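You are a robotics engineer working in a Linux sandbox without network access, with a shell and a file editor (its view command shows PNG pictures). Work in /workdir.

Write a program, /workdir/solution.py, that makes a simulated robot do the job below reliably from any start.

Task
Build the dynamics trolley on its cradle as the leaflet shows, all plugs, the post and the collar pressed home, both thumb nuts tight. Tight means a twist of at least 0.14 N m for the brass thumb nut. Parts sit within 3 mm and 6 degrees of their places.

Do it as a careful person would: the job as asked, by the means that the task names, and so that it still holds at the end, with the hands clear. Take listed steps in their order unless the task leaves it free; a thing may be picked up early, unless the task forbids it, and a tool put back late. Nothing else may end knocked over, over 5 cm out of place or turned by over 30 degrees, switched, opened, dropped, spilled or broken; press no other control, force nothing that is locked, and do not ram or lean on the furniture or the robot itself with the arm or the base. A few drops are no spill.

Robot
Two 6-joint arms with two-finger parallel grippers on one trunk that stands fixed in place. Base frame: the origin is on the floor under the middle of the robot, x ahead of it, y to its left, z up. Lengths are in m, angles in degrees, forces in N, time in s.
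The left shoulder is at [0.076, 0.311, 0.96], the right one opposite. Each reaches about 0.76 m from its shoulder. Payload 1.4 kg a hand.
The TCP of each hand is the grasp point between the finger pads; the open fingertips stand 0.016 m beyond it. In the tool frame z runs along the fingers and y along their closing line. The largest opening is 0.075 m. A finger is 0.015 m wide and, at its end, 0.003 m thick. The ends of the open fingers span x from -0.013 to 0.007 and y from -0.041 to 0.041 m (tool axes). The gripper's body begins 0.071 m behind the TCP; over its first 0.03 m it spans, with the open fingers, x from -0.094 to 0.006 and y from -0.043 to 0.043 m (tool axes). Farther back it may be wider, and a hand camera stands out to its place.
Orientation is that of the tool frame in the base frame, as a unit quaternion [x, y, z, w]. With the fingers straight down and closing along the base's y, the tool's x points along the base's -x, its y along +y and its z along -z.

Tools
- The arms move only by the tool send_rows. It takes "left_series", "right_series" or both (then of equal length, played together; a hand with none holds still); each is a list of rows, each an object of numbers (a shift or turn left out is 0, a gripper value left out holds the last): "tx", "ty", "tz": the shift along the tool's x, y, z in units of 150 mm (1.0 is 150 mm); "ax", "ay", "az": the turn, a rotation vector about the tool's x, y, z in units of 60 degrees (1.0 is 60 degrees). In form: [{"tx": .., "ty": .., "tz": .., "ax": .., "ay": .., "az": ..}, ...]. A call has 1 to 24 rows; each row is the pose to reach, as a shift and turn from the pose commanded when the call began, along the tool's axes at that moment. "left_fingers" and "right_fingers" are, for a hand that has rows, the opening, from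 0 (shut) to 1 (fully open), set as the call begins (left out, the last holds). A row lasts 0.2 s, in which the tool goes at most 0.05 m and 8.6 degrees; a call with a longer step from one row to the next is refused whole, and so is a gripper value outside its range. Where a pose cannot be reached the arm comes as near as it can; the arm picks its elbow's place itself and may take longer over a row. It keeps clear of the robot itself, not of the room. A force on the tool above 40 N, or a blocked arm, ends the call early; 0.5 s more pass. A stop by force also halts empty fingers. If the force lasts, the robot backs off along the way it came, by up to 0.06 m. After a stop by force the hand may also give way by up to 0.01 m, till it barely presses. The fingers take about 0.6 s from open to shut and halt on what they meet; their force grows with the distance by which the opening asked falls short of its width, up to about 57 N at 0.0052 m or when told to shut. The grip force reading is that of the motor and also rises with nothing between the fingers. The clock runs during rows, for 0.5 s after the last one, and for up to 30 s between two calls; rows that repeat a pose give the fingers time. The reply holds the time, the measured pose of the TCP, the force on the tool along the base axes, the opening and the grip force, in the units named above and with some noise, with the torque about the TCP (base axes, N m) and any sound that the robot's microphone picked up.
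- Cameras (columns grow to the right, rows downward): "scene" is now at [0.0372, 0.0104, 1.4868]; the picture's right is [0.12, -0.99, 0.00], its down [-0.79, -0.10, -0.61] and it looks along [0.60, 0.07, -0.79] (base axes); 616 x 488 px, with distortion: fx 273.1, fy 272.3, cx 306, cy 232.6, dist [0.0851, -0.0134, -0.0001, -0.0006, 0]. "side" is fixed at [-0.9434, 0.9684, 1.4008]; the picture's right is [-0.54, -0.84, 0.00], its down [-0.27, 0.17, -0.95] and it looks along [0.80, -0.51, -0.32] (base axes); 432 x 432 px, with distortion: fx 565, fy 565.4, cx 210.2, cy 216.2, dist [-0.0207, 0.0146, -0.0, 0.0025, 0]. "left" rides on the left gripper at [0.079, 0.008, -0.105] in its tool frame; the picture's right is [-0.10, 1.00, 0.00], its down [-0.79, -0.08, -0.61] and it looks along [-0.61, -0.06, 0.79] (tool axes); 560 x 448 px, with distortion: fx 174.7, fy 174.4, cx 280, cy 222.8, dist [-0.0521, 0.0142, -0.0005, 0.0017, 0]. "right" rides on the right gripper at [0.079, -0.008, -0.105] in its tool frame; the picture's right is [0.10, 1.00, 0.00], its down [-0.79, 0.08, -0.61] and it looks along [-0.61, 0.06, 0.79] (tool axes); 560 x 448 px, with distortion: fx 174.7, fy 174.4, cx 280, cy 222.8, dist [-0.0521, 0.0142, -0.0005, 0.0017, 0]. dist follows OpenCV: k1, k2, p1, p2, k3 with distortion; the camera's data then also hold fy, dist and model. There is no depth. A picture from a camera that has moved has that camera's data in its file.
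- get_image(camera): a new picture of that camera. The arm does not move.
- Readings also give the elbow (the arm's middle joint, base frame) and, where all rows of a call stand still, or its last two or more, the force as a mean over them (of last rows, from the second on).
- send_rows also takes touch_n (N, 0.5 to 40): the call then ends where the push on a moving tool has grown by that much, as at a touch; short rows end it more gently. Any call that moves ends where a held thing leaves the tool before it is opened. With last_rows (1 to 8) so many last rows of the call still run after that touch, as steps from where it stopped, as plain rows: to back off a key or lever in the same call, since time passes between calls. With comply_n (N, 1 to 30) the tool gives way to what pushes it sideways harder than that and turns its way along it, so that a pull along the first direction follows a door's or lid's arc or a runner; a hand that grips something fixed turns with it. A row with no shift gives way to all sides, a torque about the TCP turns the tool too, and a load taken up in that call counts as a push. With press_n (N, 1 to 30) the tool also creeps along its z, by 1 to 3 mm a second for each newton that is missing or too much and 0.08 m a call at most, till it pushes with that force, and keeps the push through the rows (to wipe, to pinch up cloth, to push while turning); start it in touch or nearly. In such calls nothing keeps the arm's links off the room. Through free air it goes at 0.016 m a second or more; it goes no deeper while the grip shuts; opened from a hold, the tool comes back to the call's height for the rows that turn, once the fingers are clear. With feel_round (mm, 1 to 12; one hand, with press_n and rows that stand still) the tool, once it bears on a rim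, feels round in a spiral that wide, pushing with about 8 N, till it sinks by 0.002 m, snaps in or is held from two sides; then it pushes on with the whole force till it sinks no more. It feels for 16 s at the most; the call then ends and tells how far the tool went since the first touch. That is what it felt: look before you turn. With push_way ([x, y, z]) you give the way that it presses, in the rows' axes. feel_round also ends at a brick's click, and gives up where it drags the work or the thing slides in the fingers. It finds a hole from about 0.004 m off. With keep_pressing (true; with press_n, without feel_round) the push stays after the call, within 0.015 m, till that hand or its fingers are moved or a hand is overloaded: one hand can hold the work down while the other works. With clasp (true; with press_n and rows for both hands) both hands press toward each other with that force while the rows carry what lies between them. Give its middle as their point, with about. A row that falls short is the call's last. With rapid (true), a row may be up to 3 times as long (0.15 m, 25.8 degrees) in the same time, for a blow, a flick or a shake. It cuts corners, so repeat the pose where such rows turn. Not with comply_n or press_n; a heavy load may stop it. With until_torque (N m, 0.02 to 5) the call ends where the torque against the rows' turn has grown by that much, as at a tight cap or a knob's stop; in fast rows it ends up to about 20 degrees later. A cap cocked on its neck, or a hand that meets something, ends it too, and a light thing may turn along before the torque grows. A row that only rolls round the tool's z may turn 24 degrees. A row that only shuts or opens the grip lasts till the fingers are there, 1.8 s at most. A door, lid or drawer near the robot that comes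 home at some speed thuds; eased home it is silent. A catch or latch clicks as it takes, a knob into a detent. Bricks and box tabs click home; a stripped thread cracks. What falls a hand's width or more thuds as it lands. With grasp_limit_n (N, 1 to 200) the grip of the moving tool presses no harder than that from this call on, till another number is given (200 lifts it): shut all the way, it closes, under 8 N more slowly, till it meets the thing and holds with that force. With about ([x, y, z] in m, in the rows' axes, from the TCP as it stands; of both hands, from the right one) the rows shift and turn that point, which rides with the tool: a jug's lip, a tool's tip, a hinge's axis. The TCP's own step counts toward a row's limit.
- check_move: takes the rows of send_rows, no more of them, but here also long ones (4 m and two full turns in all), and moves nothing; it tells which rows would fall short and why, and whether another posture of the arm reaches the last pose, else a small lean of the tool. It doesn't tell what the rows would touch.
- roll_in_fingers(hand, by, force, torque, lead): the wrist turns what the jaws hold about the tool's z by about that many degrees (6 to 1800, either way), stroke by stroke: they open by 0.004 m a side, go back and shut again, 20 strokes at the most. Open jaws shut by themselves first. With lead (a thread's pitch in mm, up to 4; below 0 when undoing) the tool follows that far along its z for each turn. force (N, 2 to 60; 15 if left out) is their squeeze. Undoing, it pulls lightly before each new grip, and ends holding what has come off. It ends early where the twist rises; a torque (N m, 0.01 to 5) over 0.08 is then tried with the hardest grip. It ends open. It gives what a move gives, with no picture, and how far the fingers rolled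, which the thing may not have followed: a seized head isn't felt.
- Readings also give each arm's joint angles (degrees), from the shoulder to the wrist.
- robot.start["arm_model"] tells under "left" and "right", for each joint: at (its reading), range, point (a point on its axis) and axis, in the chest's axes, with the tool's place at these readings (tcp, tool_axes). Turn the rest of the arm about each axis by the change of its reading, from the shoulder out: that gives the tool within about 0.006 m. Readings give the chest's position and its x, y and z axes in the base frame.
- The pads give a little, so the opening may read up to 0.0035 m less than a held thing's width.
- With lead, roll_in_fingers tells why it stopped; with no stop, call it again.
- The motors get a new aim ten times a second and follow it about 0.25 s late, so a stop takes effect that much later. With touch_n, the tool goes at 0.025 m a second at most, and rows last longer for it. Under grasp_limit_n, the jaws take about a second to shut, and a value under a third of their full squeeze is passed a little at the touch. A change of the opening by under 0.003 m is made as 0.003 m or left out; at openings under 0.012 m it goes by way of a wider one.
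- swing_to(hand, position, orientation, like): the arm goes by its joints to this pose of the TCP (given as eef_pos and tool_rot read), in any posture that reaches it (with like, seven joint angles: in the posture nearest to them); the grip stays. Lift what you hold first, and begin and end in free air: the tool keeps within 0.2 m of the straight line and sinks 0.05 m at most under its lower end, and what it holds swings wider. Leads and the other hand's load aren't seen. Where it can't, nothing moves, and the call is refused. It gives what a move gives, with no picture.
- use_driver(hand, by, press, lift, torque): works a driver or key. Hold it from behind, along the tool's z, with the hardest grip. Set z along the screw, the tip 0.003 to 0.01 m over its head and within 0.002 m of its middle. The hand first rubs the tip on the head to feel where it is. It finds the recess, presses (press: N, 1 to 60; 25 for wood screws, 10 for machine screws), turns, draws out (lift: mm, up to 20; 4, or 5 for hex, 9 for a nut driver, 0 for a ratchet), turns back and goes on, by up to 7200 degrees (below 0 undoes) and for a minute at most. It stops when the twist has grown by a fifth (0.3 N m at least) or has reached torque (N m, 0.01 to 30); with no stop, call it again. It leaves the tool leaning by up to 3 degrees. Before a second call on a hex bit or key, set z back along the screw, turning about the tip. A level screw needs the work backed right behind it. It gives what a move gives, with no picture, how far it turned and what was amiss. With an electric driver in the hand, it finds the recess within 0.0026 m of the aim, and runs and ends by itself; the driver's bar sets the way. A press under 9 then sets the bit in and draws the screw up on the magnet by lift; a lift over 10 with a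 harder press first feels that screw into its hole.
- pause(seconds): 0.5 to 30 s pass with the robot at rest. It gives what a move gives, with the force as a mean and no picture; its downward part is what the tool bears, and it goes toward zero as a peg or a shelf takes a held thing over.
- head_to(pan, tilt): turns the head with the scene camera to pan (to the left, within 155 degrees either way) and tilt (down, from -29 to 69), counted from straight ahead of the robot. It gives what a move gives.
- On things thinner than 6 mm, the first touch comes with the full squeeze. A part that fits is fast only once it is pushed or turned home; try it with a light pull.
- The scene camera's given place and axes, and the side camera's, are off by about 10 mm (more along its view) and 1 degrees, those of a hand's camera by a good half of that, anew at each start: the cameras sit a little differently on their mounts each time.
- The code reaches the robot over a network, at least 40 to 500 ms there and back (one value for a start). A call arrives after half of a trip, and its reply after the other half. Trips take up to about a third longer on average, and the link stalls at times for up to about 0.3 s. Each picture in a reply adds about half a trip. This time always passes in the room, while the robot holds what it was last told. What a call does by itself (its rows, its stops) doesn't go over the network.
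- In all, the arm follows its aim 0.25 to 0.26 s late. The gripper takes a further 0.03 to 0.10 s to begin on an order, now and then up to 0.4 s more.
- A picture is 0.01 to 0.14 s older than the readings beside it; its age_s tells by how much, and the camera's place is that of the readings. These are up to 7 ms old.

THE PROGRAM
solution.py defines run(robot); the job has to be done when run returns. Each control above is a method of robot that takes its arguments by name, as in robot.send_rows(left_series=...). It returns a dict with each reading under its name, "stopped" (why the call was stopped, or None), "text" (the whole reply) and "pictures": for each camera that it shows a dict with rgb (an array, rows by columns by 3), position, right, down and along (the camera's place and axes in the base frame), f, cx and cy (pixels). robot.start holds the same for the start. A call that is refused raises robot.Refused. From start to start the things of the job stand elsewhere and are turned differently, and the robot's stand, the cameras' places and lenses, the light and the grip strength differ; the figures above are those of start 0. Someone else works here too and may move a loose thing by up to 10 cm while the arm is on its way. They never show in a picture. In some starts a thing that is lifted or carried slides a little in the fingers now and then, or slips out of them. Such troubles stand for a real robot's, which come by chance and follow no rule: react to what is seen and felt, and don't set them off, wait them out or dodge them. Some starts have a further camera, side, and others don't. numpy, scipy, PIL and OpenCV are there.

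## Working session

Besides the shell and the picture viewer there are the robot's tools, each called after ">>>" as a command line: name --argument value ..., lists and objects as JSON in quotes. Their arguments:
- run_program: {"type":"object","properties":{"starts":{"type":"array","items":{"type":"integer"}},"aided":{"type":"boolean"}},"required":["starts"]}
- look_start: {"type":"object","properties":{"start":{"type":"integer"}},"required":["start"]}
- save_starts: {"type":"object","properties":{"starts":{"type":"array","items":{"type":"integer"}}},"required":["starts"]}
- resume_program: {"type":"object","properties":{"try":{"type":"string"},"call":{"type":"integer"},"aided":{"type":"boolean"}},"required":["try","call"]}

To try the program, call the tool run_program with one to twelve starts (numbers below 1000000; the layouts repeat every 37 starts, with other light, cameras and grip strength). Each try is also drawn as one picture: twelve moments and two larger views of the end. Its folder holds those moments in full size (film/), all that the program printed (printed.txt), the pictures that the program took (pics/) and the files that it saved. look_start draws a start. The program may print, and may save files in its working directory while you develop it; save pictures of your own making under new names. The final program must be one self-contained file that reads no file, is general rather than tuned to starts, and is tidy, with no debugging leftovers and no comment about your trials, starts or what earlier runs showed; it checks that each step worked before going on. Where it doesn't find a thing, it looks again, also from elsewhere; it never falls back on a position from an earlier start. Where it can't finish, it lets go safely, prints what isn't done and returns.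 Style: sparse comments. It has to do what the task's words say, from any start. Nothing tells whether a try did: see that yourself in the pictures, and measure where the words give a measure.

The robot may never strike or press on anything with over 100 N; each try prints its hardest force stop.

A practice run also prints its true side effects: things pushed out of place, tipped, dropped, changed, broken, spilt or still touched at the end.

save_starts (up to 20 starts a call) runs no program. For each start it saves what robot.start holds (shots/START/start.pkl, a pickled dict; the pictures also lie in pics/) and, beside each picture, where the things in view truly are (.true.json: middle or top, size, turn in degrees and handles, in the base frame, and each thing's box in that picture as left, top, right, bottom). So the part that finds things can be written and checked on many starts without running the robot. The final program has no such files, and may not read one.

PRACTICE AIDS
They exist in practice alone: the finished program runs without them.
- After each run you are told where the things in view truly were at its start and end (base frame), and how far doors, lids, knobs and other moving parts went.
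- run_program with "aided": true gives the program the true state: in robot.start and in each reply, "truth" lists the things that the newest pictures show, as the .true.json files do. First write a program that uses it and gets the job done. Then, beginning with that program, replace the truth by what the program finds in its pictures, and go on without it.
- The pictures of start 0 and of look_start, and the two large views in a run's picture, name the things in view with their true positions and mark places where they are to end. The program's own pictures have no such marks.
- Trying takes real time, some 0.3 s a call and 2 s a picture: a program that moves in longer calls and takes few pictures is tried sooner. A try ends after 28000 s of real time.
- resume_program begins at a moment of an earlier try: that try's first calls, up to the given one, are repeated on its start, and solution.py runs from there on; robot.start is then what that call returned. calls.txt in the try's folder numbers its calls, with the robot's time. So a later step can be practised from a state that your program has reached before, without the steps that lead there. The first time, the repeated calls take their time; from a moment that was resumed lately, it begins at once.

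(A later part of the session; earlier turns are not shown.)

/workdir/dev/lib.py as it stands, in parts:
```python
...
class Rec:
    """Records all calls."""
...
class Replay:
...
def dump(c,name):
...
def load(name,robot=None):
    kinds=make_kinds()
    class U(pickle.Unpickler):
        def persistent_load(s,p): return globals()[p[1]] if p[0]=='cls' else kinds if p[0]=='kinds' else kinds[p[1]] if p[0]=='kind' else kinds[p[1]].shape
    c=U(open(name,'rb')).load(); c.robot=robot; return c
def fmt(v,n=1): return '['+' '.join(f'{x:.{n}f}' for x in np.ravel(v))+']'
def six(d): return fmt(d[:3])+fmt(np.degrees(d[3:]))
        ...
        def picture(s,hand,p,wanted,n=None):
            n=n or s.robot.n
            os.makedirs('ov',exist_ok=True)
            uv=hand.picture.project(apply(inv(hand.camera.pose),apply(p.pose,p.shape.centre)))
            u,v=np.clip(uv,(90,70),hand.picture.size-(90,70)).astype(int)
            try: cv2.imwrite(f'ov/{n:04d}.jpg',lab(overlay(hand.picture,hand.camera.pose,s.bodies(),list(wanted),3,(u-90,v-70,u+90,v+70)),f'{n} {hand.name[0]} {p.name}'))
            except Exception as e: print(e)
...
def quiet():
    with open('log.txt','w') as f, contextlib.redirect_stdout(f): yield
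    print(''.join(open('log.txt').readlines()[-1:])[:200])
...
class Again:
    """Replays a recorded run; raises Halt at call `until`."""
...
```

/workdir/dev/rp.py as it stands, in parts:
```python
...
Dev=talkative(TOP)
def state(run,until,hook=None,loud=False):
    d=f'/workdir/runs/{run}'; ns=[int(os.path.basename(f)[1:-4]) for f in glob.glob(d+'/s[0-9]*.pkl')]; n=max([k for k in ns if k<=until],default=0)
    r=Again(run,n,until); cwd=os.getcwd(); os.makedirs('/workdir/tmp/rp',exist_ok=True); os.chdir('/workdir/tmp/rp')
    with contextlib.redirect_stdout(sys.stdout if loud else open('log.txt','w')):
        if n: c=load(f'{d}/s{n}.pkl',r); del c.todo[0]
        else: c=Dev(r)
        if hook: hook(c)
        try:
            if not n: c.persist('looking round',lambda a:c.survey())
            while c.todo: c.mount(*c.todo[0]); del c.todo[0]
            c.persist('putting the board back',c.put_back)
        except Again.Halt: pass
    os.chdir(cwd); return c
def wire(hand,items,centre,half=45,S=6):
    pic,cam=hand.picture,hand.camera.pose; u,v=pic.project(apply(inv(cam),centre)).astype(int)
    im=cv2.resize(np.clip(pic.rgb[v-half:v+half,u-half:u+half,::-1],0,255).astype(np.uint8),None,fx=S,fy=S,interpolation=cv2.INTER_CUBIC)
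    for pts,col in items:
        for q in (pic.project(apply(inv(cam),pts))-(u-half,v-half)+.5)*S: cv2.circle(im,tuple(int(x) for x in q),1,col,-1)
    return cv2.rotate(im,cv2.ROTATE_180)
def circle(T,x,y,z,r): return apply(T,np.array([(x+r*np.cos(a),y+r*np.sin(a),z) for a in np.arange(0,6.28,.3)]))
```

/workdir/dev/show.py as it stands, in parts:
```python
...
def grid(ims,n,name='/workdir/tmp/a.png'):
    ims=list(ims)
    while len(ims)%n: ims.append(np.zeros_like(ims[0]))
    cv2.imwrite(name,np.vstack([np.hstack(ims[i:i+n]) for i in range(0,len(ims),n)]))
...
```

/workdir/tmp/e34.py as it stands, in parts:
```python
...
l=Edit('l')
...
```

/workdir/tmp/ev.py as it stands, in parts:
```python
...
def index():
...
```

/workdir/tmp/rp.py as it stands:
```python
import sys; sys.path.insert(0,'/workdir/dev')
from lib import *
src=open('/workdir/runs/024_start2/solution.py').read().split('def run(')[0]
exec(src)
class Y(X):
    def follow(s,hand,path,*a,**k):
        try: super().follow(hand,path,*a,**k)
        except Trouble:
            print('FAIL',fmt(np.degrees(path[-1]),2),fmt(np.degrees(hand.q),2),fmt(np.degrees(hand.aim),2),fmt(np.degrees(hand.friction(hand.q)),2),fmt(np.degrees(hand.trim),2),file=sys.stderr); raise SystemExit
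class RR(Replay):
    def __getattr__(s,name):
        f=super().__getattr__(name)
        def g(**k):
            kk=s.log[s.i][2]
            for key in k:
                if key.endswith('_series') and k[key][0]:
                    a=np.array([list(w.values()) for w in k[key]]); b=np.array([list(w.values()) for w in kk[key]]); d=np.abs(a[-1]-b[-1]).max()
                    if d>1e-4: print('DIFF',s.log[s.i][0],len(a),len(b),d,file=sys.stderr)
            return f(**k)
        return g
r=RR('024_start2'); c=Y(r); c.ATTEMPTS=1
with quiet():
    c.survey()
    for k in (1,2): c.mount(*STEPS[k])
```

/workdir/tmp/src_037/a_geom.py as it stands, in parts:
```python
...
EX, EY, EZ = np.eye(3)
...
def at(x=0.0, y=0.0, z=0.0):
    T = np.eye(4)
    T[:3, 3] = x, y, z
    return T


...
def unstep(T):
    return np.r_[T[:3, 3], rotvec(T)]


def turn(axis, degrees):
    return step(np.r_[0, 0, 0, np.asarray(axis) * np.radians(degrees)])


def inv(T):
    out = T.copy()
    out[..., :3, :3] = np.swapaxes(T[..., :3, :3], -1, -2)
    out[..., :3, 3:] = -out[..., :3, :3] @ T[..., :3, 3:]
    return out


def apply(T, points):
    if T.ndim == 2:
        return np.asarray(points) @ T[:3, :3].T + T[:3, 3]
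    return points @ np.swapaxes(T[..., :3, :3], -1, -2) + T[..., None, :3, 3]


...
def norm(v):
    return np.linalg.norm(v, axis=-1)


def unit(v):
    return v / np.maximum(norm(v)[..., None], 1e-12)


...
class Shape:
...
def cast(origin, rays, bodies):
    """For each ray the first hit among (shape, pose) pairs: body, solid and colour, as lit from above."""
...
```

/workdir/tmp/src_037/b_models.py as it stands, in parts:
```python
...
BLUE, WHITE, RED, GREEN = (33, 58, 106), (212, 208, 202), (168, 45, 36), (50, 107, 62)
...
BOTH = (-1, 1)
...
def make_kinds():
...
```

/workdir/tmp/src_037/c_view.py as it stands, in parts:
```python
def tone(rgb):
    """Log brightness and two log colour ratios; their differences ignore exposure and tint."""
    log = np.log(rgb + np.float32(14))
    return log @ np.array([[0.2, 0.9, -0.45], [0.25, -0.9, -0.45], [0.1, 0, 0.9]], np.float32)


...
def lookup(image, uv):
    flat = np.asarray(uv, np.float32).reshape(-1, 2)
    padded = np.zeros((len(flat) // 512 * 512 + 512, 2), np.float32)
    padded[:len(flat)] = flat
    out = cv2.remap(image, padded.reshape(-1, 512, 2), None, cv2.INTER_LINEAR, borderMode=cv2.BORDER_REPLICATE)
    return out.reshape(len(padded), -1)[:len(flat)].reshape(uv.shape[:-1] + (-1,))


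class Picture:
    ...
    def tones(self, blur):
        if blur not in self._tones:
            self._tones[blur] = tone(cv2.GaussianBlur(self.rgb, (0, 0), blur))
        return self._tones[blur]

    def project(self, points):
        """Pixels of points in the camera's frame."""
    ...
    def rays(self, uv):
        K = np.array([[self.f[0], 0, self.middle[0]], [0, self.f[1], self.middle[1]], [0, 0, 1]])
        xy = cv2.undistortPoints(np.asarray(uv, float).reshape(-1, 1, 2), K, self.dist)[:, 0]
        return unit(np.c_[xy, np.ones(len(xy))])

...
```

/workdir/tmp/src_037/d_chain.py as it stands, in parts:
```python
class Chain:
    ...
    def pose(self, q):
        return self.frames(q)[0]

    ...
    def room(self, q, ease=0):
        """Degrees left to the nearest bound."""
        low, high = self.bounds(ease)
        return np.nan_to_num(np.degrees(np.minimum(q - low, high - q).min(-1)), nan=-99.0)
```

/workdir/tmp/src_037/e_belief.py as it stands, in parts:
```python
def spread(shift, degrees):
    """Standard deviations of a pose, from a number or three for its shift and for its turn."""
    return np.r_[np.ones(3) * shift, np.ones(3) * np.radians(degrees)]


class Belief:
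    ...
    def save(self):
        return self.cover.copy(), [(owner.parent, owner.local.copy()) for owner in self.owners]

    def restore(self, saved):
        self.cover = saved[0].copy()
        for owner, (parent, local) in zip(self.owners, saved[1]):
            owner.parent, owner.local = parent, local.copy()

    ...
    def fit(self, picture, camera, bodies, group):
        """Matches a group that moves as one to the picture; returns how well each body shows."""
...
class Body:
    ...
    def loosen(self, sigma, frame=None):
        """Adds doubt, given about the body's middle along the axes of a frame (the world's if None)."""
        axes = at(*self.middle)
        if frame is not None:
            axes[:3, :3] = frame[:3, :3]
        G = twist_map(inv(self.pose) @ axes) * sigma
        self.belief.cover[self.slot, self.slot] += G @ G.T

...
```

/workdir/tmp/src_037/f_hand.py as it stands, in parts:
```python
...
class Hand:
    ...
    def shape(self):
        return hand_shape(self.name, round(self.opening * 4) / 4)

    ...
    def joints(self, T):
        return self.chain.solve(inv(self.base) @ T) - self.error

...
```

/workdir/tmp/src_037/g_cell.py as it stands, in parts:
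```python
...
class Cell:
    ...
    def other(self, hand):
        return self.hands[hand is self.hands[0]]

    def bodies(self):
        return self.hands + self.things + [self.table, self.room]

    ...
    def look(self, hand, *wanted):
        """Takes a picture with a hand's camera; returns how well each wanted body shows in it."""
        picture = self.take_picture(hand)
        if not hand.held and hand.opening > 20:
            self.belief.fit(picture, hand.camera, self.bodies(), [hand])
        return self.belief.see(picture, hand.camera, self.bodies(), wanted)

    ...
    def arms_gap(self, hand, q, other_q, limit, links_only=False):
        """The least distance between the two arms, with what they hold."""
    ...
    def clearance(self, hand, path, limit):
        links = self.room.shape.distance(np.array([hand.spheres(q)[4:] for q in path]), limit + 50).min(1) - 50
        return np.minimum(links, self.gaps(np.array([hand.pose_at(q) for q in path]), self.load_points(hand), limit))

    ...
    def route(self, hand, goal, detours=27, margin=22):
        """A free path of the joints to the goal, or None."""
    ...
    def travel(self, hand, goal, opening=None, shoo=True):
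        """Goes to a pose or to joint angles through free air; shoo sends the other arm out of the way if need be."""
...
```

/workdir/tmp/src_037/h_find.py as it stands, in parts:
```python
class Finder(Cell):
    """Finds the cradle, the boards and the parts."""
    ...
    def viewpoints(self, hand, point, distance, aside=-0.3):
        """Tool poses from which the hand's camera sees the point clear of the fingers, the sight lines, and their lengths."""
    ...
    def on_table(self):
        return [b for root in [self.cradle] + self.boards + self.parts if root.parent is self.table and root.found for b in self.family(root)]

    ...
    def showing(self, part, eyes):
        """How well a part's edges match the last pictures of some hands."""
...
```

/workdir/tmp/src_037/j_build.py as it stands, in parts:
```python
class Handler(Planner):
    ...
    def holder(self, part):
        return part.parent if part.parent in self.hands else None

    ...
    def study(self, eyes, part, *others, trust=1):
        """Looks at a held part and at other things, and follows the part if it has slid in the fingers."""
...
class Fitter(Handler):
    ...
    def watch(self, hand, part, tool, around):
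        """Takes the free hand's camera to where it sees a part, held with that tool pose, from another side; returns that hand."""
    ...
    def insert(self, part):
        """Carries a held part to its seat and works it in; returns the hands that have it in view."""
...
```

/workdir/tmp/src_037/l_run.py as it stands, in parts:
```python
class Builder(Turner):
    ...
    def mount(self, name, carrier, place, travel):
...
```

```bash
cd /workdir && cat dev/go.py && cp solution.py tmp/solution_037dbg.py && cat > solution.py <<'EOF'
import sys; sys.path.insert(0,'/workdir/dev')
from rp import *
import rp, lib
def run(robot):
  with quiet():
    c=load('/workdir/tmp/s208_1020.pkl',Rec(robot,1020))
    part=c.current; hand=c.holder(part); other=c.other(hand)
    print('inhand',six(unstep(inv(part.local))))
    c.travel(other,other.home)
    spot = at(max(c.cradle.pose[0, 3] - 150, 330), 40 * hand.side, 950)
    tools = np.array([spot @ turn(EY, 180 - pitch) for pitch in range(0, 61, 15)])
    tool = tools[hand.room(tools).argmax()]
    c.travel(hand, tool)
    eyes=[hand]+c.watch(hand,part,tool,[hand])
    for eye in eyes: c.look(eye,*c.on_table(),c.other(eye))
    dump(c,'v0.pkl')
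    point=part.middle
    tools,sights,lengths=c.viewpoints(other,point,130,0.03)
    used=[unit(point-other.camera.pose[:3,3])]; n=0
    for k in np.argsort(lengths+20*c.belief.random.random(len(lengths))):
        if max(sights[k]@u for u in used)>0.85: continue
        q=other.joints(tools[k])
        if c.arms_gap(other,q,hand.q,25)<25 or c.clearance(other,[q],20)[0]<20: continue
        path=c.route(other,q,6)
        if not path: continue
        c.follow(other,path); used.append(sights[k]); n+=1
        c.look(other,*c.on_table(),hand)
        print('view',n,fmt(sights[k]@hand.pose[:3,:3],2),lengths[k]); dump(c,f'v{n}.pkl')
        if n==6: break
EOF
```

```text
"""python3 dev/go.py FIRST LAST [RUN CALL]: writes a dev solution.py"""
import sys,glob
a,b=sys.argv[1:3]
if len(sys.argv)>3:
    d=glob.glob(f'/workdir/runs/{sys.argv[3]}*')[0]
    init=f"r=Rec(robot,{sys.argv[4]}); c=load('{d}/s{sys.argv[4]}.pkl',r); refresh(c)"; first='pass'
else: init='r=Rec(robot); c=Dev(r)'; first="c.persist('survey',lambda a:c.survey()); c.say('surveyed'); dump(c,f's{r.n}.pkl')"
open('/workdir/solution.py','w').write(f'''import sys; sys.path.insert(0,'/workdir/dev')
from lib import *
Dev=talkative(TOP)
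def run(robot):
    {init}
    with quiet():
        try:
            {first}
            for k in range({a},{b}):
                c.mount(*STEPS[k]); c.say('DONE',k,STEPS[k][0]); dump(c,f's{{r.n}}.pkl')
            c.persist('board',c.put_back); c.park(); c.say('END')
        except Exception: traceback.print_exc(file=sys.stdout); dump(c,f'x{{r.n}}.pkl')
    r.save()
''')
```

>>> resume_program --try "037_start208" --call 1020 --aided true

```text
start 208: the program ran to its end; ended at 1405 s after 15 calls; force stops 0; side effects: tr hitch is still touched; picture: runs/038_start208/film.png
truly, at the start (base frame, m): wheel set middle [0.286, 0.467, 0.785], turned -89.0 degrees; wheel set middle [0.288, 0.389, 0.785], turned -89.0 degrees; ballast block middle [0.396, 0.454, 0.772], turned -89.0 degrees; trolley deck middle [0.463, 0.395, 0.779], turned -89.0 degrees; brass mass middle [0.391, -0.131, 0.776], turned 179.0 degrees; brass mass middle [0.39, -0.211, 0.776], turned 179.0 degrees; red mass middle [0.39, -0.291, 0.777], turned 179.0 degrees; timing card middle [0.525, -0.213, 0.789], turned -91.0 degrees; axle keeper middle [0.26, 0.307, 0.764], turned -89.0 degrees; brass thumb nut middle [0.316, -0.126, 0.769], turned 179.0 degrees; axle keeper middle [0.344, 0.25, 0.749], turned -165.0 degrees; brass thumb nut middle [0.316, -0.191, 0.769], turned 179.0 degrees; mass post middle [0.315, -0.296, 0.778], turned 179.0 degrees; grip collar middle [0.315, -0.246, 0.769], turned 179.0 degrees; card clip middle [0.461, -0.127, 0.773], turned -91.0 degrees; red buffer middle [0.46, -0.287, 0.766], turned -91.0 degrees
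truly, at the end (base frame, m): wheel set middle [0.438, 0.011, 0.786], turned 90.0 degrees; wheel set middle [0.438, 0.187, 0.786], turned 90.0 degrees; ballast block middle [0.438, 0.099, 0.789], turned -90.0 degrees; trolley deck middle [0.463, 0.396, 0.779], turned -88.0 degrees; brass mass middle [0.391, -0.131, 0.776], turned 179.0 degrees; brass mass middle [0.39, -0.211, 0.776], turned 179.0 degrees; red mass middle [0.389, -0.291, 0.777], turned 179.0 degrees; timing card middle [0.525, -0.213, 0.789], turned -91.0 degrees; axle keeper middle [0.439, 0.011, 0.792], turned -90.0 degrees; brass thumb nut middle [0.316, -0.126, 0.769], turned 179.0 degrees; axle keeper middle [0.438, 0.187, 0.792], turned 90.0 degrees; brass thumb nut middle [0.315, -0.191, 0.769], turned 179.0 degrees; mass post middle [0.314, -0.296, 0.778], turned 179.0 degrees; grip collar middle [0.315, -0.246, 0.769], turned 179.0 degrees; card clip middle [0.461, -0.127, 0.773], turned -91.0 degrees; red buffer middle [0.46, -0.287, 0.766], turned -91.0 degrees
view 3 [0.66 0.68 0.33] 156.0
```

```bash
cd /workdir/tmp && cat ../runs/038_start208/log.txt | cut -c1-150; cat > d6.py <<'EOF'
import sys; sys.path.insert(0,'/workdir/dev')
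from rp import *
ims=[]
def pic(c,e,part,t):
    its=[]
    for x in (-9,9): its+=[(circle(part.pose,0,x,-10,0.7),(0,0,255)),(circle(part.pose,0,x,0,2),(0,0,255))]
    its+=[(circle(part.pose,-18,0,9,7),(0,255,255)),(apply(part.pose,part.shape.points[part.shape.owner==0][::3]),(0,255,0))]
    ims.append(lab(wire(e,its,part.pose[:3,3],36,7),t))
for n in range(4):
    c=load(f'/workdir/runs/038_start208/v{n}.pkl'); part=c.current; h=c.holder(part); o=c.other(h)
    pic(c,o,part,f'v{n}')
    before=part.local.copy(); c.robot=type('R',(),dict(n=0,t=0,truth=None,last_truth=None))()
    os.chdir('rp'); c.study([h,o],part,trust=0); os.chdir('..')
    pic(c,o,part,f'v{n} after')
grid(ims[::2]+ims[1::2],4)
EOF
OMP_NUM_THREADS=1 python3 d6.py
```

```text
inhand [4.4 0.9 20.7][1.9 -151.4 1.3]
view 1 [-0.03 0.68 0.73] 130.0
view 2 [0.10 0.97 0.23] 130.0
view 3 [0.66 0.68 0.33] 156.0Traceback (most recent call last):
  File "/workdir/tmp/d6.py", line 13, in <module>
    os.chdir('rp'); c.study([h,o],part,trust=0); os.chdir('..')
                    ~~~~~~~^^^^^^^^^^^^^^^^^^^^
  File "/workdir/src/j_build.py", line 165, in study
    self.look(eye, *(body for body in others if body is not eye))
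    ~~~~~~~~~^^^^^^^^^^^^^^^^^^^^^^^^^^^^^^^^^^^^^^^^^^^^^^^^^^^^
  File "/workdir/dev/lib.py", line 76, in look
    sc=super().look(hand,*wanted); s.compare()
  File "/workdir/src/g_cell.py", line 36, in look
    picture = self.take_picture(hand)
  File "/workdir/dev/lib.py", line 97, in take_picture
    r=super().take_picture(hand)
  File "/workdir/src/g_cell.py", line 28, in take_picture
    picture = Picture(self.robot.get_image(camera=name)['pictures'][name])
                      ^^^^^^^^^^^^^^^^^^^^
AttributeError: 'R' object has no attribute 'get_image'
```

View /workdir/tmp/a.png

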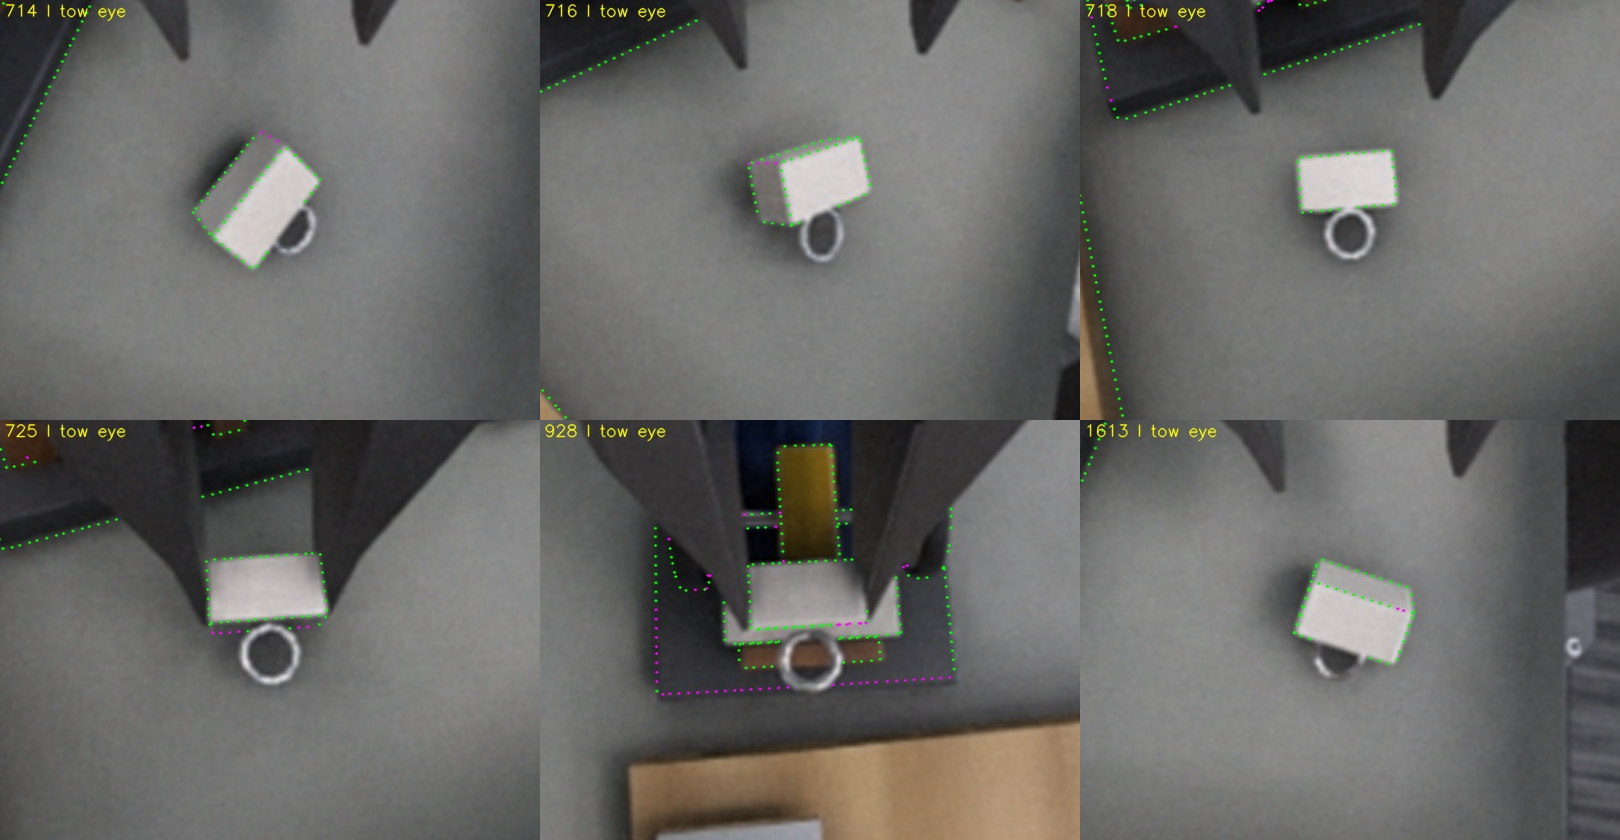

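```bash
cd /workdir/tmp && sed -i "s/os.chdir('rp'); c.study/c.look=lambda *a:None; os.chdir('rp'); c.study/" d6.py && OMP_NUM_THREADS=1 python3 d6.py && echo drawn
```

```text
#0 0s   locate lr 0.64 moved [0.2 0.3 1.0][-0.8 -0.3 0.5] T? 
#0 0s   locate lr 0.64 moved [-1.5 0.2 0.0][-0.5 4.9 0.5] T? 
#0 0s   locate lr 0.58 moved [0.2 0.3 1.1][-0.7 -0.2 0.4] T? 
#0 0s   locate lr 0.61 moved [-2.2 -0.0 1.1][-0.1 6.3 1.2] T? 
drawn
```

View /workdir/tmp/a.png

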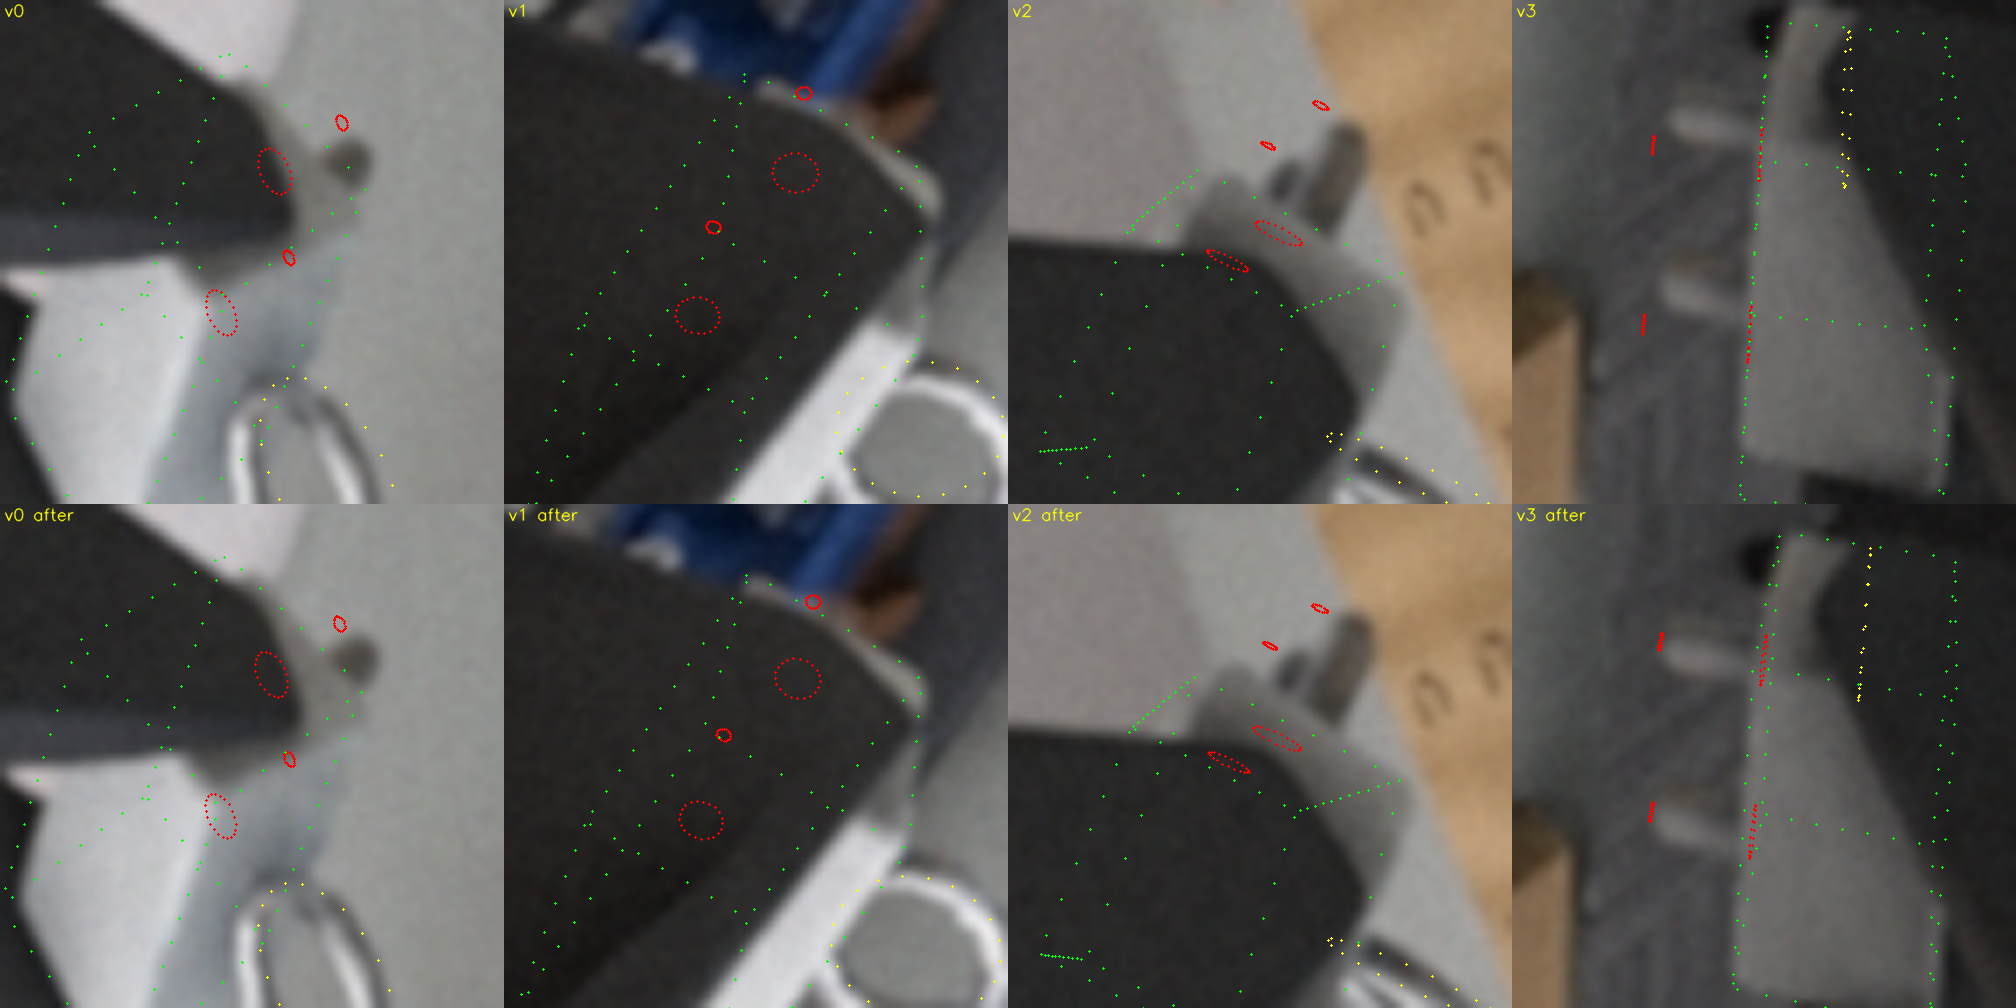

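```bash
cd /workdir/tmp && cp solution_037dbg.py ../solution.py && mkdir -p plugs insp && cat > collect.py <<'EOF'
"""collect.py RUN: dumps the state before each locate of a held plug, and before each inspect's end"""
import sys; sys.path.insert(0,'/workdir/dev')
from rp import *
run=sys.argv[1]
lo=Finder.locate
def locate(s,part,eyes,guesses,frame=None,trust=1):
    if part.name in('keeper','tow eye','buffer','clip') and s.holder(part):
        s._args=(s.parts.index(part),[s.hands.index(e) for e in eyes],trust,sys._getframe(2).f_code.co_name,sys._getframe(3).f_code.co_name)
        for h in s.hands: h.picture.rgb=h.picture.rgb.astype(np.uint8)
        dump(s,f'/workdir/tmp/plugs/{run}_{s.robot.n:04d}.pkl')
        for h in s.hands: h.picture.rgb=h.picture.rgb.astype(np.float32)
    return lo(s,part,eyes,guesses,frame,trust)
Finder.locate=locate
d=f'/workdir/runs/{run}'; r=Again(run,0); os.makedirs(f'/workdir/tmp/rp/{run}',exist_ok=True); os.chdir(f'/workdir/tmp/rp/{run}')
Dev.picture=lambda *a:None
done=[(int(l.split()[0][1:]),int(l.split()[3])) for l in open(d+'/log.txt') if ' DONE ' in l]
with contextlib.redirect_stdout(open('log.txt','w')):
    for n,k in done:
        if k+1 in (3,4,5,6,14):
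            c=load(f'{d}/s{n}.pkl',Again(run,n)); del c.todo[0]
            try: c.mount(*c.todo[0])
            except (AssertionError,Again.Halt,Trouble) as e: print(run,k+1,repr(e),file=sys.stderr)
os.system('rm -f s*.pkl')
EOF
(for r in ../runs/037_*; do echo $(basename $r) /workdir/tmp/src_037; done; for r in ../runs/036_*; do echo $(basename $r) /workdir/tmp/src_036; done) | OMP_NUM_THREADS=1 OPENBLAS_NUM_THREADS=1 timeout 570 xargs -P2 -L1 bash -c 'SRC=$1 python3 collect.py $0'; ls plugs | wc -l; du -sh plugs
```

```text
345
1.6G	plugs036_start151 5 Trouble('fitting the tow eye failed')
```

```bash
cd /workdir/tmp && ls plugs | cut -d_ -f1,2 | uniq -c | tr '\n' ' '; cmp ../solution.py solution_037dbg.py && echo same; ps aux | grep collect | head -3
```

```text
     17 036_start148      15 036_start149      22 036_start151      27 036_start153      21 036_start155      10 036_start156      22 036_start159      20 036_start164      11 037_start189      12 037_start195      14 037_start197      13 037_start202      13 037_start203      20 037_start205      38 037_start208      10 037_start211      19 037_start216      21 037_start219      20 037_start220 same
agent     4054  0.0  0.0   4320  2688 ?        S    05:35   0:00 grep collect
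```

```bash
cd /workdir/tmp && cat > pl_lib.py <<'EOF'
import sys; sys.path.insert(0,'/workdir/dev')
from rp import *
def get(f):
    c=load(f); c.robot=type('R',(),dict(n=0,t=0,truth=None,last_truth=None))()
    for h in c.hands: h.picture.rgb=h.picture.rgb.astype(np.float32)
    k,es,trust,fn,caller=c._args
    for b in c.parts: b.shape=b.kind.shape
    c.look=lambda *a:None; c.picture=lambda *a:None; c.say=lambda *a:None
    return c,c.parts[k],[c.hands[e] for e in es],trust,caller
FILES=sorted(glob.glob('/workdir/tmp/plugs/*.pkl'))
EOF
cat > pin1.py <<'EOF'
from pl_lib import *
out=[]
for f in FILES[int(sys.argv[1])::2]:
    c,part,eyes,trust,caller=get(f)
    if part.name=='tow eye' and '208' in f: continue
    c.study(eyes,part,trust=trust)
    scene=[(b.shape,b.pose) for b in c.bodies()]; me=c.bodies().index(part)
    for e in eyes:
        cam=e.camera.pose
        for mid in part.shape.centres[-4::2]:
            pts=apply(part.pose,np.array([[mid[0],mid[1],z] for z in (-2,-3.5,-5,-6.5)]))
            s=unit(pts-cam[:3,3]); side=np.cross(s,part.pose[:3,2])
            if norm(side).min()<0.5: continue
            lines=pts[:,None]+unit(side)[:,None]*np.array([-4,-1,0,1,4])[:,None]
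            body,solid,col=cast(cam[:3,3],unit(lines-cam[:3,3]).reshape(-1,3),scene)
            body,solid,col=body.reshape(4,5),solid.reshape(4,5),col.reshape(4,5,3)
            real=lookup(e.picture.tones(0.5),e.picture.project(apply(inv(cam),lines)))
            ok=(body[:,2]==me)&(solid[:,2]>=len(part.shape.solids)-4)
            for j in (0,4):
                k=ok&(col[:,j,0]>=0)&(body[:,j]!=me)
                if k.sum()>=2:
                    names=[c.bodies()[b].name for b in body[k,j]]
                    out.append((os.path.basename(f),part.name,e is part.parent,names[0],tone(col[k,j].astype(np.float32)).mean(0),real[k,j].mean(0),real[k,1:4].mean((0,1)),part.pose[2,2],caller))
pickle.dump(out,open(f'pin1_{sys.argv[1]}.pkl','wb'))
EOF
export OMP_NUM_THREADS=1 OPENBLAS_NUM_THREADS=1; time (python3 pin1.py 0 & python3 pin1.py 1; wait)
cat > pin2.py <<'EOF'
import pickle,numpy as np
o=pickle.load(open('pin1_0.pkl','rb'))+pickle.load(open('pin1_1.pkl','rb'))
g=lambda t:np.exp(t/0.55)-14
print(len(o))
for up in (True,False):
  for own in (True,False):
    for lo,hi in ((0,55),(55,75),(75,100),(100,150),(150,300)):
        r=[x for x in o if x[2]==own and lo<=g(x[4][0])<hi and (x[7]>0.9)==up]
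        if len(r)>3:
            pin=np.array([g(x[4][0]+x[6][0]-x[5][0]) for x in r]); d=np.array([x[6][0]-x[5][0] for x in r])
            print('upright' if up else 'other','own' if own else 'watch',lo,hi,len(r),'pin',np.percentile(pin,(10,25,50,75,90)).round(),'diff',np.percentile(d,(10,25,50,75,90)).round(2),'raw',np.percentile([g(x[6][0]) for x in r],(10,50,90)).round())
EOF
python3 pin2.py
```

```text
885
upright own 0 55 36 pin [46. 61. 77. 87. 97.] diff [0.02 0.14 0.23 0.32 0.37] raw [42. 52. 82.]
upright own 55 75 17 pin [ 61.  69.  81.  99. 120.] diff [-0.02  0.07  0.1   0.21  0.28] raw [ 26.  62. 103.]
upright own 75 100 33 pin [ 69.  93. 110. 122. 131.] diff [-0.11  0.08  0.16  0.2   0.24] raw [ 50.  79. 107.]
upright own 100 150 119 pin [ 74.  90. 105. 126. 154.] diff [-0.3  -0.22 -0.12  0.02  0.19] raw [ 59.  84. 110.]
upright own 150 300 112 pin [ 83.  98. 127. 162. 221.] diff [-0.38 -0.29 -0.16 -0.07  0.01] raw [ 66.  91. 111.]
upright watch 0 55 35 pin [ 53.  67.  75.  89. 105.] diff [0.07 0.18 0.25 0.33 0.42] raw [40. 62. 94.]
upright watch 55 75 38 pin [ 56.  75.  92. 114. 135.] diff [-0.03  0.08  0.17  0.27  0.38] raw [ 43.  74. 105.]
upright watch 75 100 40 pin [ 61.  73.  98. 129. 147.] diff [-0.12 -0.07  0.06  0.21  0.27] raw [36. 75. 94.]
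upright watch 100 150 220 pin [ 65.  79.  98. 122. 159.] diff [-0.35 -0.28 -0.17 -0.03  0.13] raw [ 48.  75. 107.]
upright watch 150 300 103 pin [ 71.  84.  98. 116. 138.] diff [-0.45 -0.36 -0.27 -0.2  -0.08] raw [57. 77. 99.]
other own 55 75 5 pin [149. 154. 165. 192. 214.] diff [0.43 0.46 0.49 0.56 0.6 ] raw [157. 162. 188.]
other own 100 150 43 pin [ 34.  41. 150. 182. 230.] diff [-0.66 -0.59  0.05  0.21  0.26] raw [ 30. 109. 187.]
other own 150 300 11 pin [ 80. 118. 140. 180. 254.] diff [-0.4  -0.21 -0.11  0.02  0.18] raw [ 39. 118. 160.]
other watch 0 55 14 pin [ 62.  85. 166. 179. 192.] diff [0.11 0.24 0.56 0.61 0.73] raw [ 99. 135. 165.]
other watch 55 75 15 pin [ 98. 104. 130. 144. 194.] diff [0.22 0.24 0.34 0.4  0.53] raw [ 86. 104. 157.]
other watch 100 150 35 pin [100. 109. 131. 159. 218.] diff [-0.19 -0.15 -0.06  0.08  0.21] raw [ 85. 112. 165.]
other watch 150 300 4 pin [134. 141. 146. 149. 152.] diff [-0.12 -0.1  -0.08 -0.07 -0.06] raw [118. 121. 124.]
real	1m24.871s
user	2m31.064s
sys	0m3.305s
```

```bash
cd /workdir && cat src/a_geom.py
```

```text
"""Builds the dynamics trolley. Lengths are in mm, poses are 4 x 4 matrices."""
import bisect
import collections
import contextlib
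import functools
import heapq
import itertools

import cv2
import numpy as np
from scipy.optimize import least_squares
from scipy.spatial import ConvexHull
from scipy.spatial.transform import Rotation

EX, EY, EZ = np.eye(3)
HANDS = ('left', 'right')


def at(x=0.0, y=0.0, z=0.0):
    T = np.eye(4)
    T[:3, 3] = x, y, z
    return T


def step(d):
    """The pose for a shift d[:3] and a rotation vector d[3:]."""
    T = at(*d[:3])
    T[:3, :3] = cv2.Rodrigues(np.array(d[3:], float))[0]
    return T


def rotvec(R):
    w = np.array([R[2, 1] - R[1, 2], R[0, 2] - R[2, 0], R[1, 0] - R[0, 1]]) / 2
    s, c = np.linalg.norm(w), (R[0, 0] + R[1, 1] + R[2, 2] - 1) / 2
    if s > 1e-6:
        return w * np.arctan2(s, c) / s
    return w if c > 0 else Rotation.from_matrix(R[:3, :3]).as_rotvec()


def unstep(T):
    return np.r_[T[:3, 3], rotvec(T)]


def turn(axis, degrees):
    return step(np.r_[0, 0, 0, np.asarray(axis) * np.radians(degrees)])


def inv(T):
    out = T.copy()
    out[..., :3, :3] = np.swapaxes(T[..., :3, :3], -1, -2)
    out[..., :3, 3:] = -out[..., :3, :3] @ T[..., :3, 3:]
    return out


def apply(T, points):
    if T.ndim == 2:
        return np.asarray(points) @ T[:3, :3].T + T[:3, 3]
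    return points @ np.swapaxes(T[..., :3, :3], -1, -2) + T[..., None, :3, 3]


def blend(A, B, share):
    return A @ step(unstep(inv(A) @ B) * share)


def angle(A, B):
    return np.degrees(np.linalg.norm(rotvec(A[:3, :3].T @ B[:3, :3])))


def norm(v):
    return np.linalg.norm(v, axis=-1)


def unit(v):
    return v / np.maximum(norm(v)[..., None], 1e-12)


def bell(x):
    return np.exp(-0.5 * x * x)


def skew(v):
    return np.array([[0, -v[2], v[1]], [v[2], 0, -v[0]], [-v[1], v[0], 0]])


def twist_map(T):
    """Maps a small step in the frame T to a twist about the world's origin."""
    R = T[:3, :3]
    return np.block([[R, skew(T[:3, 3]) @ R], [np.zeros((3, 3)), R]])


class Solid:
    """A convex piece of one colour. Colour None hides what lies behind it.

    A shiny piece mirrors its surroundings; shade tells by how much light and shadow may change its tone."""

    def __init__(self, corners, colour, drawn=True, hard=True, shiny=False, shade=0.0):
        self.corners = np.array(corners, float)
        self.colour, self.shiny, self.shade = colour, shiny, shade
        self.drawn = drawn and colour is not None
        self.hard = hard
        self.hull = ConvexHull(self.corners)
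        eq = self.hull.equations
        self.planes = eq[np.unique(eq.round(5) + 0.0, axis=0, return_index=True)[1]]

    def edges(self):
        """Corner pairs with the normals of the two faces that meet there."""
        hull = self.hull
        for a, (simplex, others) in enumerate(zip(hull.simplices, hull.neighbors)):
            for k, b in enumerate(others):
                n, m = hull.equations[a, :3], hull.equations[b, :3]
                if a < b and n @ m < 0.9999:
                    yield simplex[k - 1], simplex[k - 2], n, m


def box(x, y, z, colour, **kw):
    """Each extent is a pair of bounds or a half width."""
    spans = [(-s, s) if np.isscalar(s) else s for s in (x, y, z)]
    return Solid(list(itertools.product(*spans)), colour, **kw)


def rod(axis, centre, span, radius, colour, tip=None, **kw):
    """A cylinder or cone along axis 0, 1 or 2; centre gives the two other coordinates."""
    a = np.linspace(0, 2 * np.pi, 32 if radius > 8 else 20, endpoint=False)
    ring = np.c_[np.cos(a), np.sin(a)]
    ends = zip(span, (radius, radius if tip is None else tip))
    return Solid(np.vstack([np.insert(ring * r + centre, axis, h, 1) for h, r in ends]), colour, **kw)


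def hole(x, y, z, radius, colour):
    return rod(2, (x, y), (z - 0.1, z + 0.05), radius, colour, hard=False)


class Shape:
    def __init__(self, *solids):
        self.solids = solids
        self.corners = np.vstack([s.corners for s in solids])
        self.low = np.array([s.corners.min(0) for s in solids])
        self.high = np.array([s.corners.max(0) for s in solids])
        self.centres = (self.low + self.high) / 2
        self.radii = norm(self.high - self.low) / 2
        self.centre = (self.low.min(0) + self.high.max(0)) / 2
        self.radius = norm(self.corners - self.centre).max()
        self.colours = np.array([s.colour or (-1, -1, -1) for s in solids], float)
        self.finish = np.array([(s.shiny, s.shade) for s in solids])
        rows, first = [], 0
        for k, s in enumerate(solids):
            for i, j, n, m in s.edges() if s.drawn else ():
                length = norm(s.corners[j] - s.corners[i])
                count = int(length / 0.9) + 1
                t = (np.arange(count) + 0.5) / count
                rows.append(np.c_[t, np.tile(np.r_[first + i, first + j, k, length / count, n, m], (count, 1))])
            first += len(s.corners)
        rows = np.vstack(rows) if rows else np.zeros((0, 11))
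        self.share, self.ends, self.owner = rows[:, :1], rows[:, 1:3].astype(int), rows[:, 3].astype(int)
        self.length, self.faces = rows[:, 4], rows[:, 5:].reshape(-1, 2, 3)
        a, b = self.corners[self.ends.T]
        self.points, self.tangents = a + (b - a) * self.share, unit(b - a)
        self._skins = {}

    def skin(self, spacing):
        """Points on the surface, for clearance checks."""
        if spacing not in self._skins:
            hard = [s for s in self.solids if s.hard]
            points = [s.corners for s in hard]
            for tri in np.vstack([s.corners[s.hull.simplices] for s in hard]):
                n = int(norm(tri - np.roll(tri, 1, 0)).max() / spacing) + 1
                points.append(np.array([(i, j, n - i - j) for i in range(n + 1) for j in range(n + 1 - i)]) / n @ tri)
            points = np.vstack(points)
            self._skins[spacing] = points[np.unique(np.round(points / spacing) + 0.0, axis=0, return_index=True)[1]]
        return self._skins[spacing]

    def distance(self, points, limit):
        """Lower bounds of the points' distances to the shape, at most limit; negative inside."""
        out = np.full(points.shape[:-1], float(limit))
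        near = ((points > self.low.min(0) - limit) & (points < self.high.max(0) + limit)).all(-1)
        if near.any():
            points, best = points[near], out[near]
            for k in np.flatnonzero((self.low - limit < points.max(0)).all(1) & (self.high + limit > points.min(0)).all(1)):
                solid = self.solids[k]
                gap = np.maximum(self.low[k] - points, points - self.high[k])
                close = np.flatnonzero(np.maximum(np.maximum(gap[:, 0], gap[:, 1]), gap[:, 2]) < best)
                if solid.hard and len(close):
                    inner = (solid.planes[:, :3] @ points[close].T + solid.planes[:, 3:]).max(0)
                    inner = np.where(inner > 0, np.maximum(inner, norm(np.maximum(gap[close], 0))), inner)
                    best[close] = np.minimum(best[close], inner)
            out[near] = best
        return out


def cast(origin, rays, bodies):
    """For each ray the first hit among (shape, pose) pairs: body, solid and colour, as lit from above."""
    depth = np.full(len(rays), np.inf)
    body, solid = np.full((2, len(rays)), -1)
    colour = np.full((len(rays), 3), -1.0)
    for b, (shape, T) in enumerate(bodies):
        o = (origin - T[:3, 3]) @ T[:3, :3]
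        c = shape.centre - o
        chosen = np.arange(len(rays))
        if c @ c > shape.radius ** 2:
            chosen = np.flatnonzero(rays @ (T[:3, :3] @ c) > np.sqrt(c @ c - shape.radius ** 2))
            if not len(chosen):
                continue
        d = rays[chosen] @ T[:3, :3]
        c = shape.centres - o
        reach = (c * c).sum(1) - shape.radii ** 2
        near = c @ d.T > np.where(reach > 0, np.sqrt(np.abs(reach)), -np.inf)[:, None]
        for k in np.flatnonzero(near.any(1)):
            planes = shape.solids[k].planes
            rate = planes[:, :3] @ d[near[k]].T
            t = -(planes[:, :3] @ o + planes[:, 3])[:, None] / np.where(rate == 0, 1e-12, rate)
            entries = np.where(rate < 0, t, -np.inf)
            enter = entries.max(0)
            i = chosen[near[k]]
            hit = (enter > 0) & (enter < np.where(rate < 0, np.inf, t).min(0)) & (enter < depth[i])
            i, light = i[hit], 0.79 + 0.28 * (planes[entries[:, hit].argmax(0), :3] @ T[2, :3])
            depth[i], body[i], solid[i], colour[i] = enter[hit], b, k, shape.colours[k] * light[:, None]
    return body, solid, colour
```

```bash
cd /workdir/tmp && cat > face1.py <<'EOF'
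from pl_lib import *
out=[]
g=lambda t:np.exp(t/0.55)-14
for f in FILES:
    c,part,eyes,trust,caller=get(f)
    if part.name!='tow eye': continue
    scene=[(b.shape,b.pose) for b in c.bodies()]; me=c.bodies().index(part)
    for e in eyes:
        cam=e.camera.pose
        uv=np.stack(np.mgrid[20:540:6,20:430:6],-1).reshape(-1,2).astype(float)
        body,solid,col=cast(cam[:3,3],e.picture.rays(uv)@cam[:3,:3].T,scene)
        k=(col[:,0]>=0)&(np.isin(body,[c.bodies().index(b) for b in [c.table,c.cradle,c.chassis]+c.boards]))
        if k.sum()<100: continue
        gain=np.median(lookup(e.picture.tones(1),uv[k])[:,0]-tone(col[k].astype(np.float32))[:,0])
        for ax,sg in itertools.product(range(3),BOTH):
            half=np.array([8.7,15.7,8.8]); P=np.array(list(itertools.product(*[(np.array([-.6,0,.6])*h if i!=ax else [sg*h]) for i,h in enumerate(half)])))+(0,0,8.8)
            pts=apply(part.pose,P); n=part.pose[:3,ax]*sg; s=unit(pts-cam[:3,3])
            if s[0]@n>-0.35: continue
            body,solid,col=cast(cam[:3,3],s,scene); ok=(body==me)&(solid==0)
            if ok.sum()>=3:
                real=lookup(e.picture.tones(0.7),e.picture.project(apply(inv(cam),pts[ok])))[:,0]
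                out.append((n[2],g(np.median(real)-gain),col[ok].mean(),e is part.parent,caller))
for lo,hi in ((-1,-.5),(-.5,-.15),(-.15,.15),(.15,.5),(.5,1.01)):
    for own in (True,False):
        r=[x for x in out if lo<=x[0]<hi and x[3]==own]
        if r: print(lo,hi,own,len(r),'real',np.percentile([x[1] for x in r],(5,25,50,75,95)).round(),'model',round(np.mean([x[2] for x in r])))
EOF
OMP_NUM_THREADS=1 python3 face1.py
```

```text
-1 -0.5 True 19 real [ 89. 110. 112. 126. 133.] model 120
-1 -0.5 False 10 real [113. 117. 121. 130. 138.] model 118
-0.5 -0.15 True 9 real [ 67. 104. 140. 198. 199.] model 145
-0.5 -0.15 False 8 real [113. 120. 124. 144. 146.] model 146
-0.15 0.15 True 50 real [ 65. 104. 130. 160. 226.] model 164
-0.15 0.15 False 99 real [ 71. 120. 141. 170. 224.] model 164
0.15 0.5 True 31 real [ 66.  72. 122. 137. 190.] model 183
0.15 0.5 False 21 real [ 79. 156. 182. 199. 247.] model 185
0.5 1.01 True 87 real [ 97. 137. 162. 211. 247.] model 217
0.5 1.01 False 57 real [ 91. 140. 173. 215. 251.] model 213
```

```bash
cd /workdir/tmp && cat >> pl_lib.py <<'EOF'
@functools.lru_cache(None)
def variant(name,pin=None,pshade=0,white=None,wshade=.3):
    import copy
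    sol=[copy.copy(s) for s in make_kinds()[name].shape.solids]
    if pin:
        for s in sol[-4:]: s.colour,s.shade=(pin,pin-1,pin-3),pshade
    if name=='tow eye':
        if white: sol[0].colour=tuple(np.array(WHITE)*white/212)
        sol[0].shade=wshade
    return Shape(*sol)
def tips(part): return apply(part.local,np.array([[m[0],m[1],-10] for m in part.shape.centres[-4::2]]))
def slip(part,x,z,a):
    m=apply(part.local,part.shape.centres[0]); part.local=at(x,0,z)@at(*m)@turn(EY,a)@at(*-m)@part.local
def show(e,part,t,half=32,S=6):
    its=[]
    for m in part.shape.centres[-4::2]: its+=[(circle(part.pose,m[0],m[1],z,r),(0,0,255)) for z,r in ((-10,.5),(-7,2))]
    if part.name=='tow eye': its+=[(circle(part.pose,-18,0,9,7),(0,255,255))]
    its+=[(apply(part.pose,part.shape.points[part.shape.owner==0][::4]),(0,255,0))]
    try: return lab(wire(e,its,part.pose[:3,3],half,S),t)
    except Exception: return np.zeros((2*half*S,2*half*S,3),np.uint8)
EOF
cat > gt.py <<'EOF'
from pl_lib import *
out={}
for f in FILES[int(sys.argv[1])::2]:
    c,part,eyes,trust,caller=get(f)
    if len(eyes)<2 or caller not in('insert','line_up'): continue
    part.shape=variant(part.name,124,.12,185); h=part.parent; before=c.belief.save(); res=[]
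    for x,z,a in [(0,0,0)]+[(x,z,a) for x,z in ((0,0),(3,0),(-3,0),(0,3),(0,-3)) for a in (-7,7)]:
        c.belief.restore(before); slip(part,x,z,a); part.loosen(spread((2,.1,2),(.2,4,.2)),h.pose)
        for e in eyes[::-1]+eyes[::-1]: 
            c.belief.fit(e.picture,e.camera,c.bodies(),[part])
        res.append((c.showing(part,eyes),c.belief.save(),tips(part).mean(0)))
    res.sort(key=lambda r:-r[0]); c.belief.restore(before); t0=tips(part).mean(0)
    c.belief.restore(res[0][1]); out[os.path.basename(f)]=(part.name,res[0][0],res[0][1],res[0][2]-t0,[r[0] for r in res],[r[2]-res[0][2] for r in res],part.local.copy())
pickle.dump(out,open(f'gt_{sys.argv[1]}.pkl','wb'))
EOF
export OMP_NUM_THREADS=1 OPENBLAS_NUM_THREADS=1; time (python3 gt.py 0 & python3 gt.py 1; wait)
cat > gt2.py <<'EOF'
from pl_lib import *
G={**pickle.load(open('gt_0.pkl','rb')),**pickle.load(open('gt_1.pkl','rb'))}
for k in sorted(G):
    n,sc,_,d,scs,ds,_=G[k]
    if n=='tow eye' or norm(d)>1.5: print(k[:-4],n,f'{sc:.2f}',fmt(d),'agree',sum(norm(x)<1 for x in ds),'/',len(ds))
print(collections.Counter(v[0] for v in G.values()))
EOF
python3 gt2.py
```

```text
bash:  4130 Killed                     python3 gt.py 1

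real	5m46.268s
user	5m46.897s
sys	1m4.431s
Traceback (most recent call last):
  File "/workdir/tmp/gt2.py", line 2, in <module>
    G={**pickle.load(open('gt_0.pkl','rb')),**pickle.load(open('gt_1.pkl','rb'))}
                     ~~~~^^^^^^^^^^^^^^^^^
FileNotFoundError: [Errno 2] No such file or directory: 'gt_0.pkl'
```

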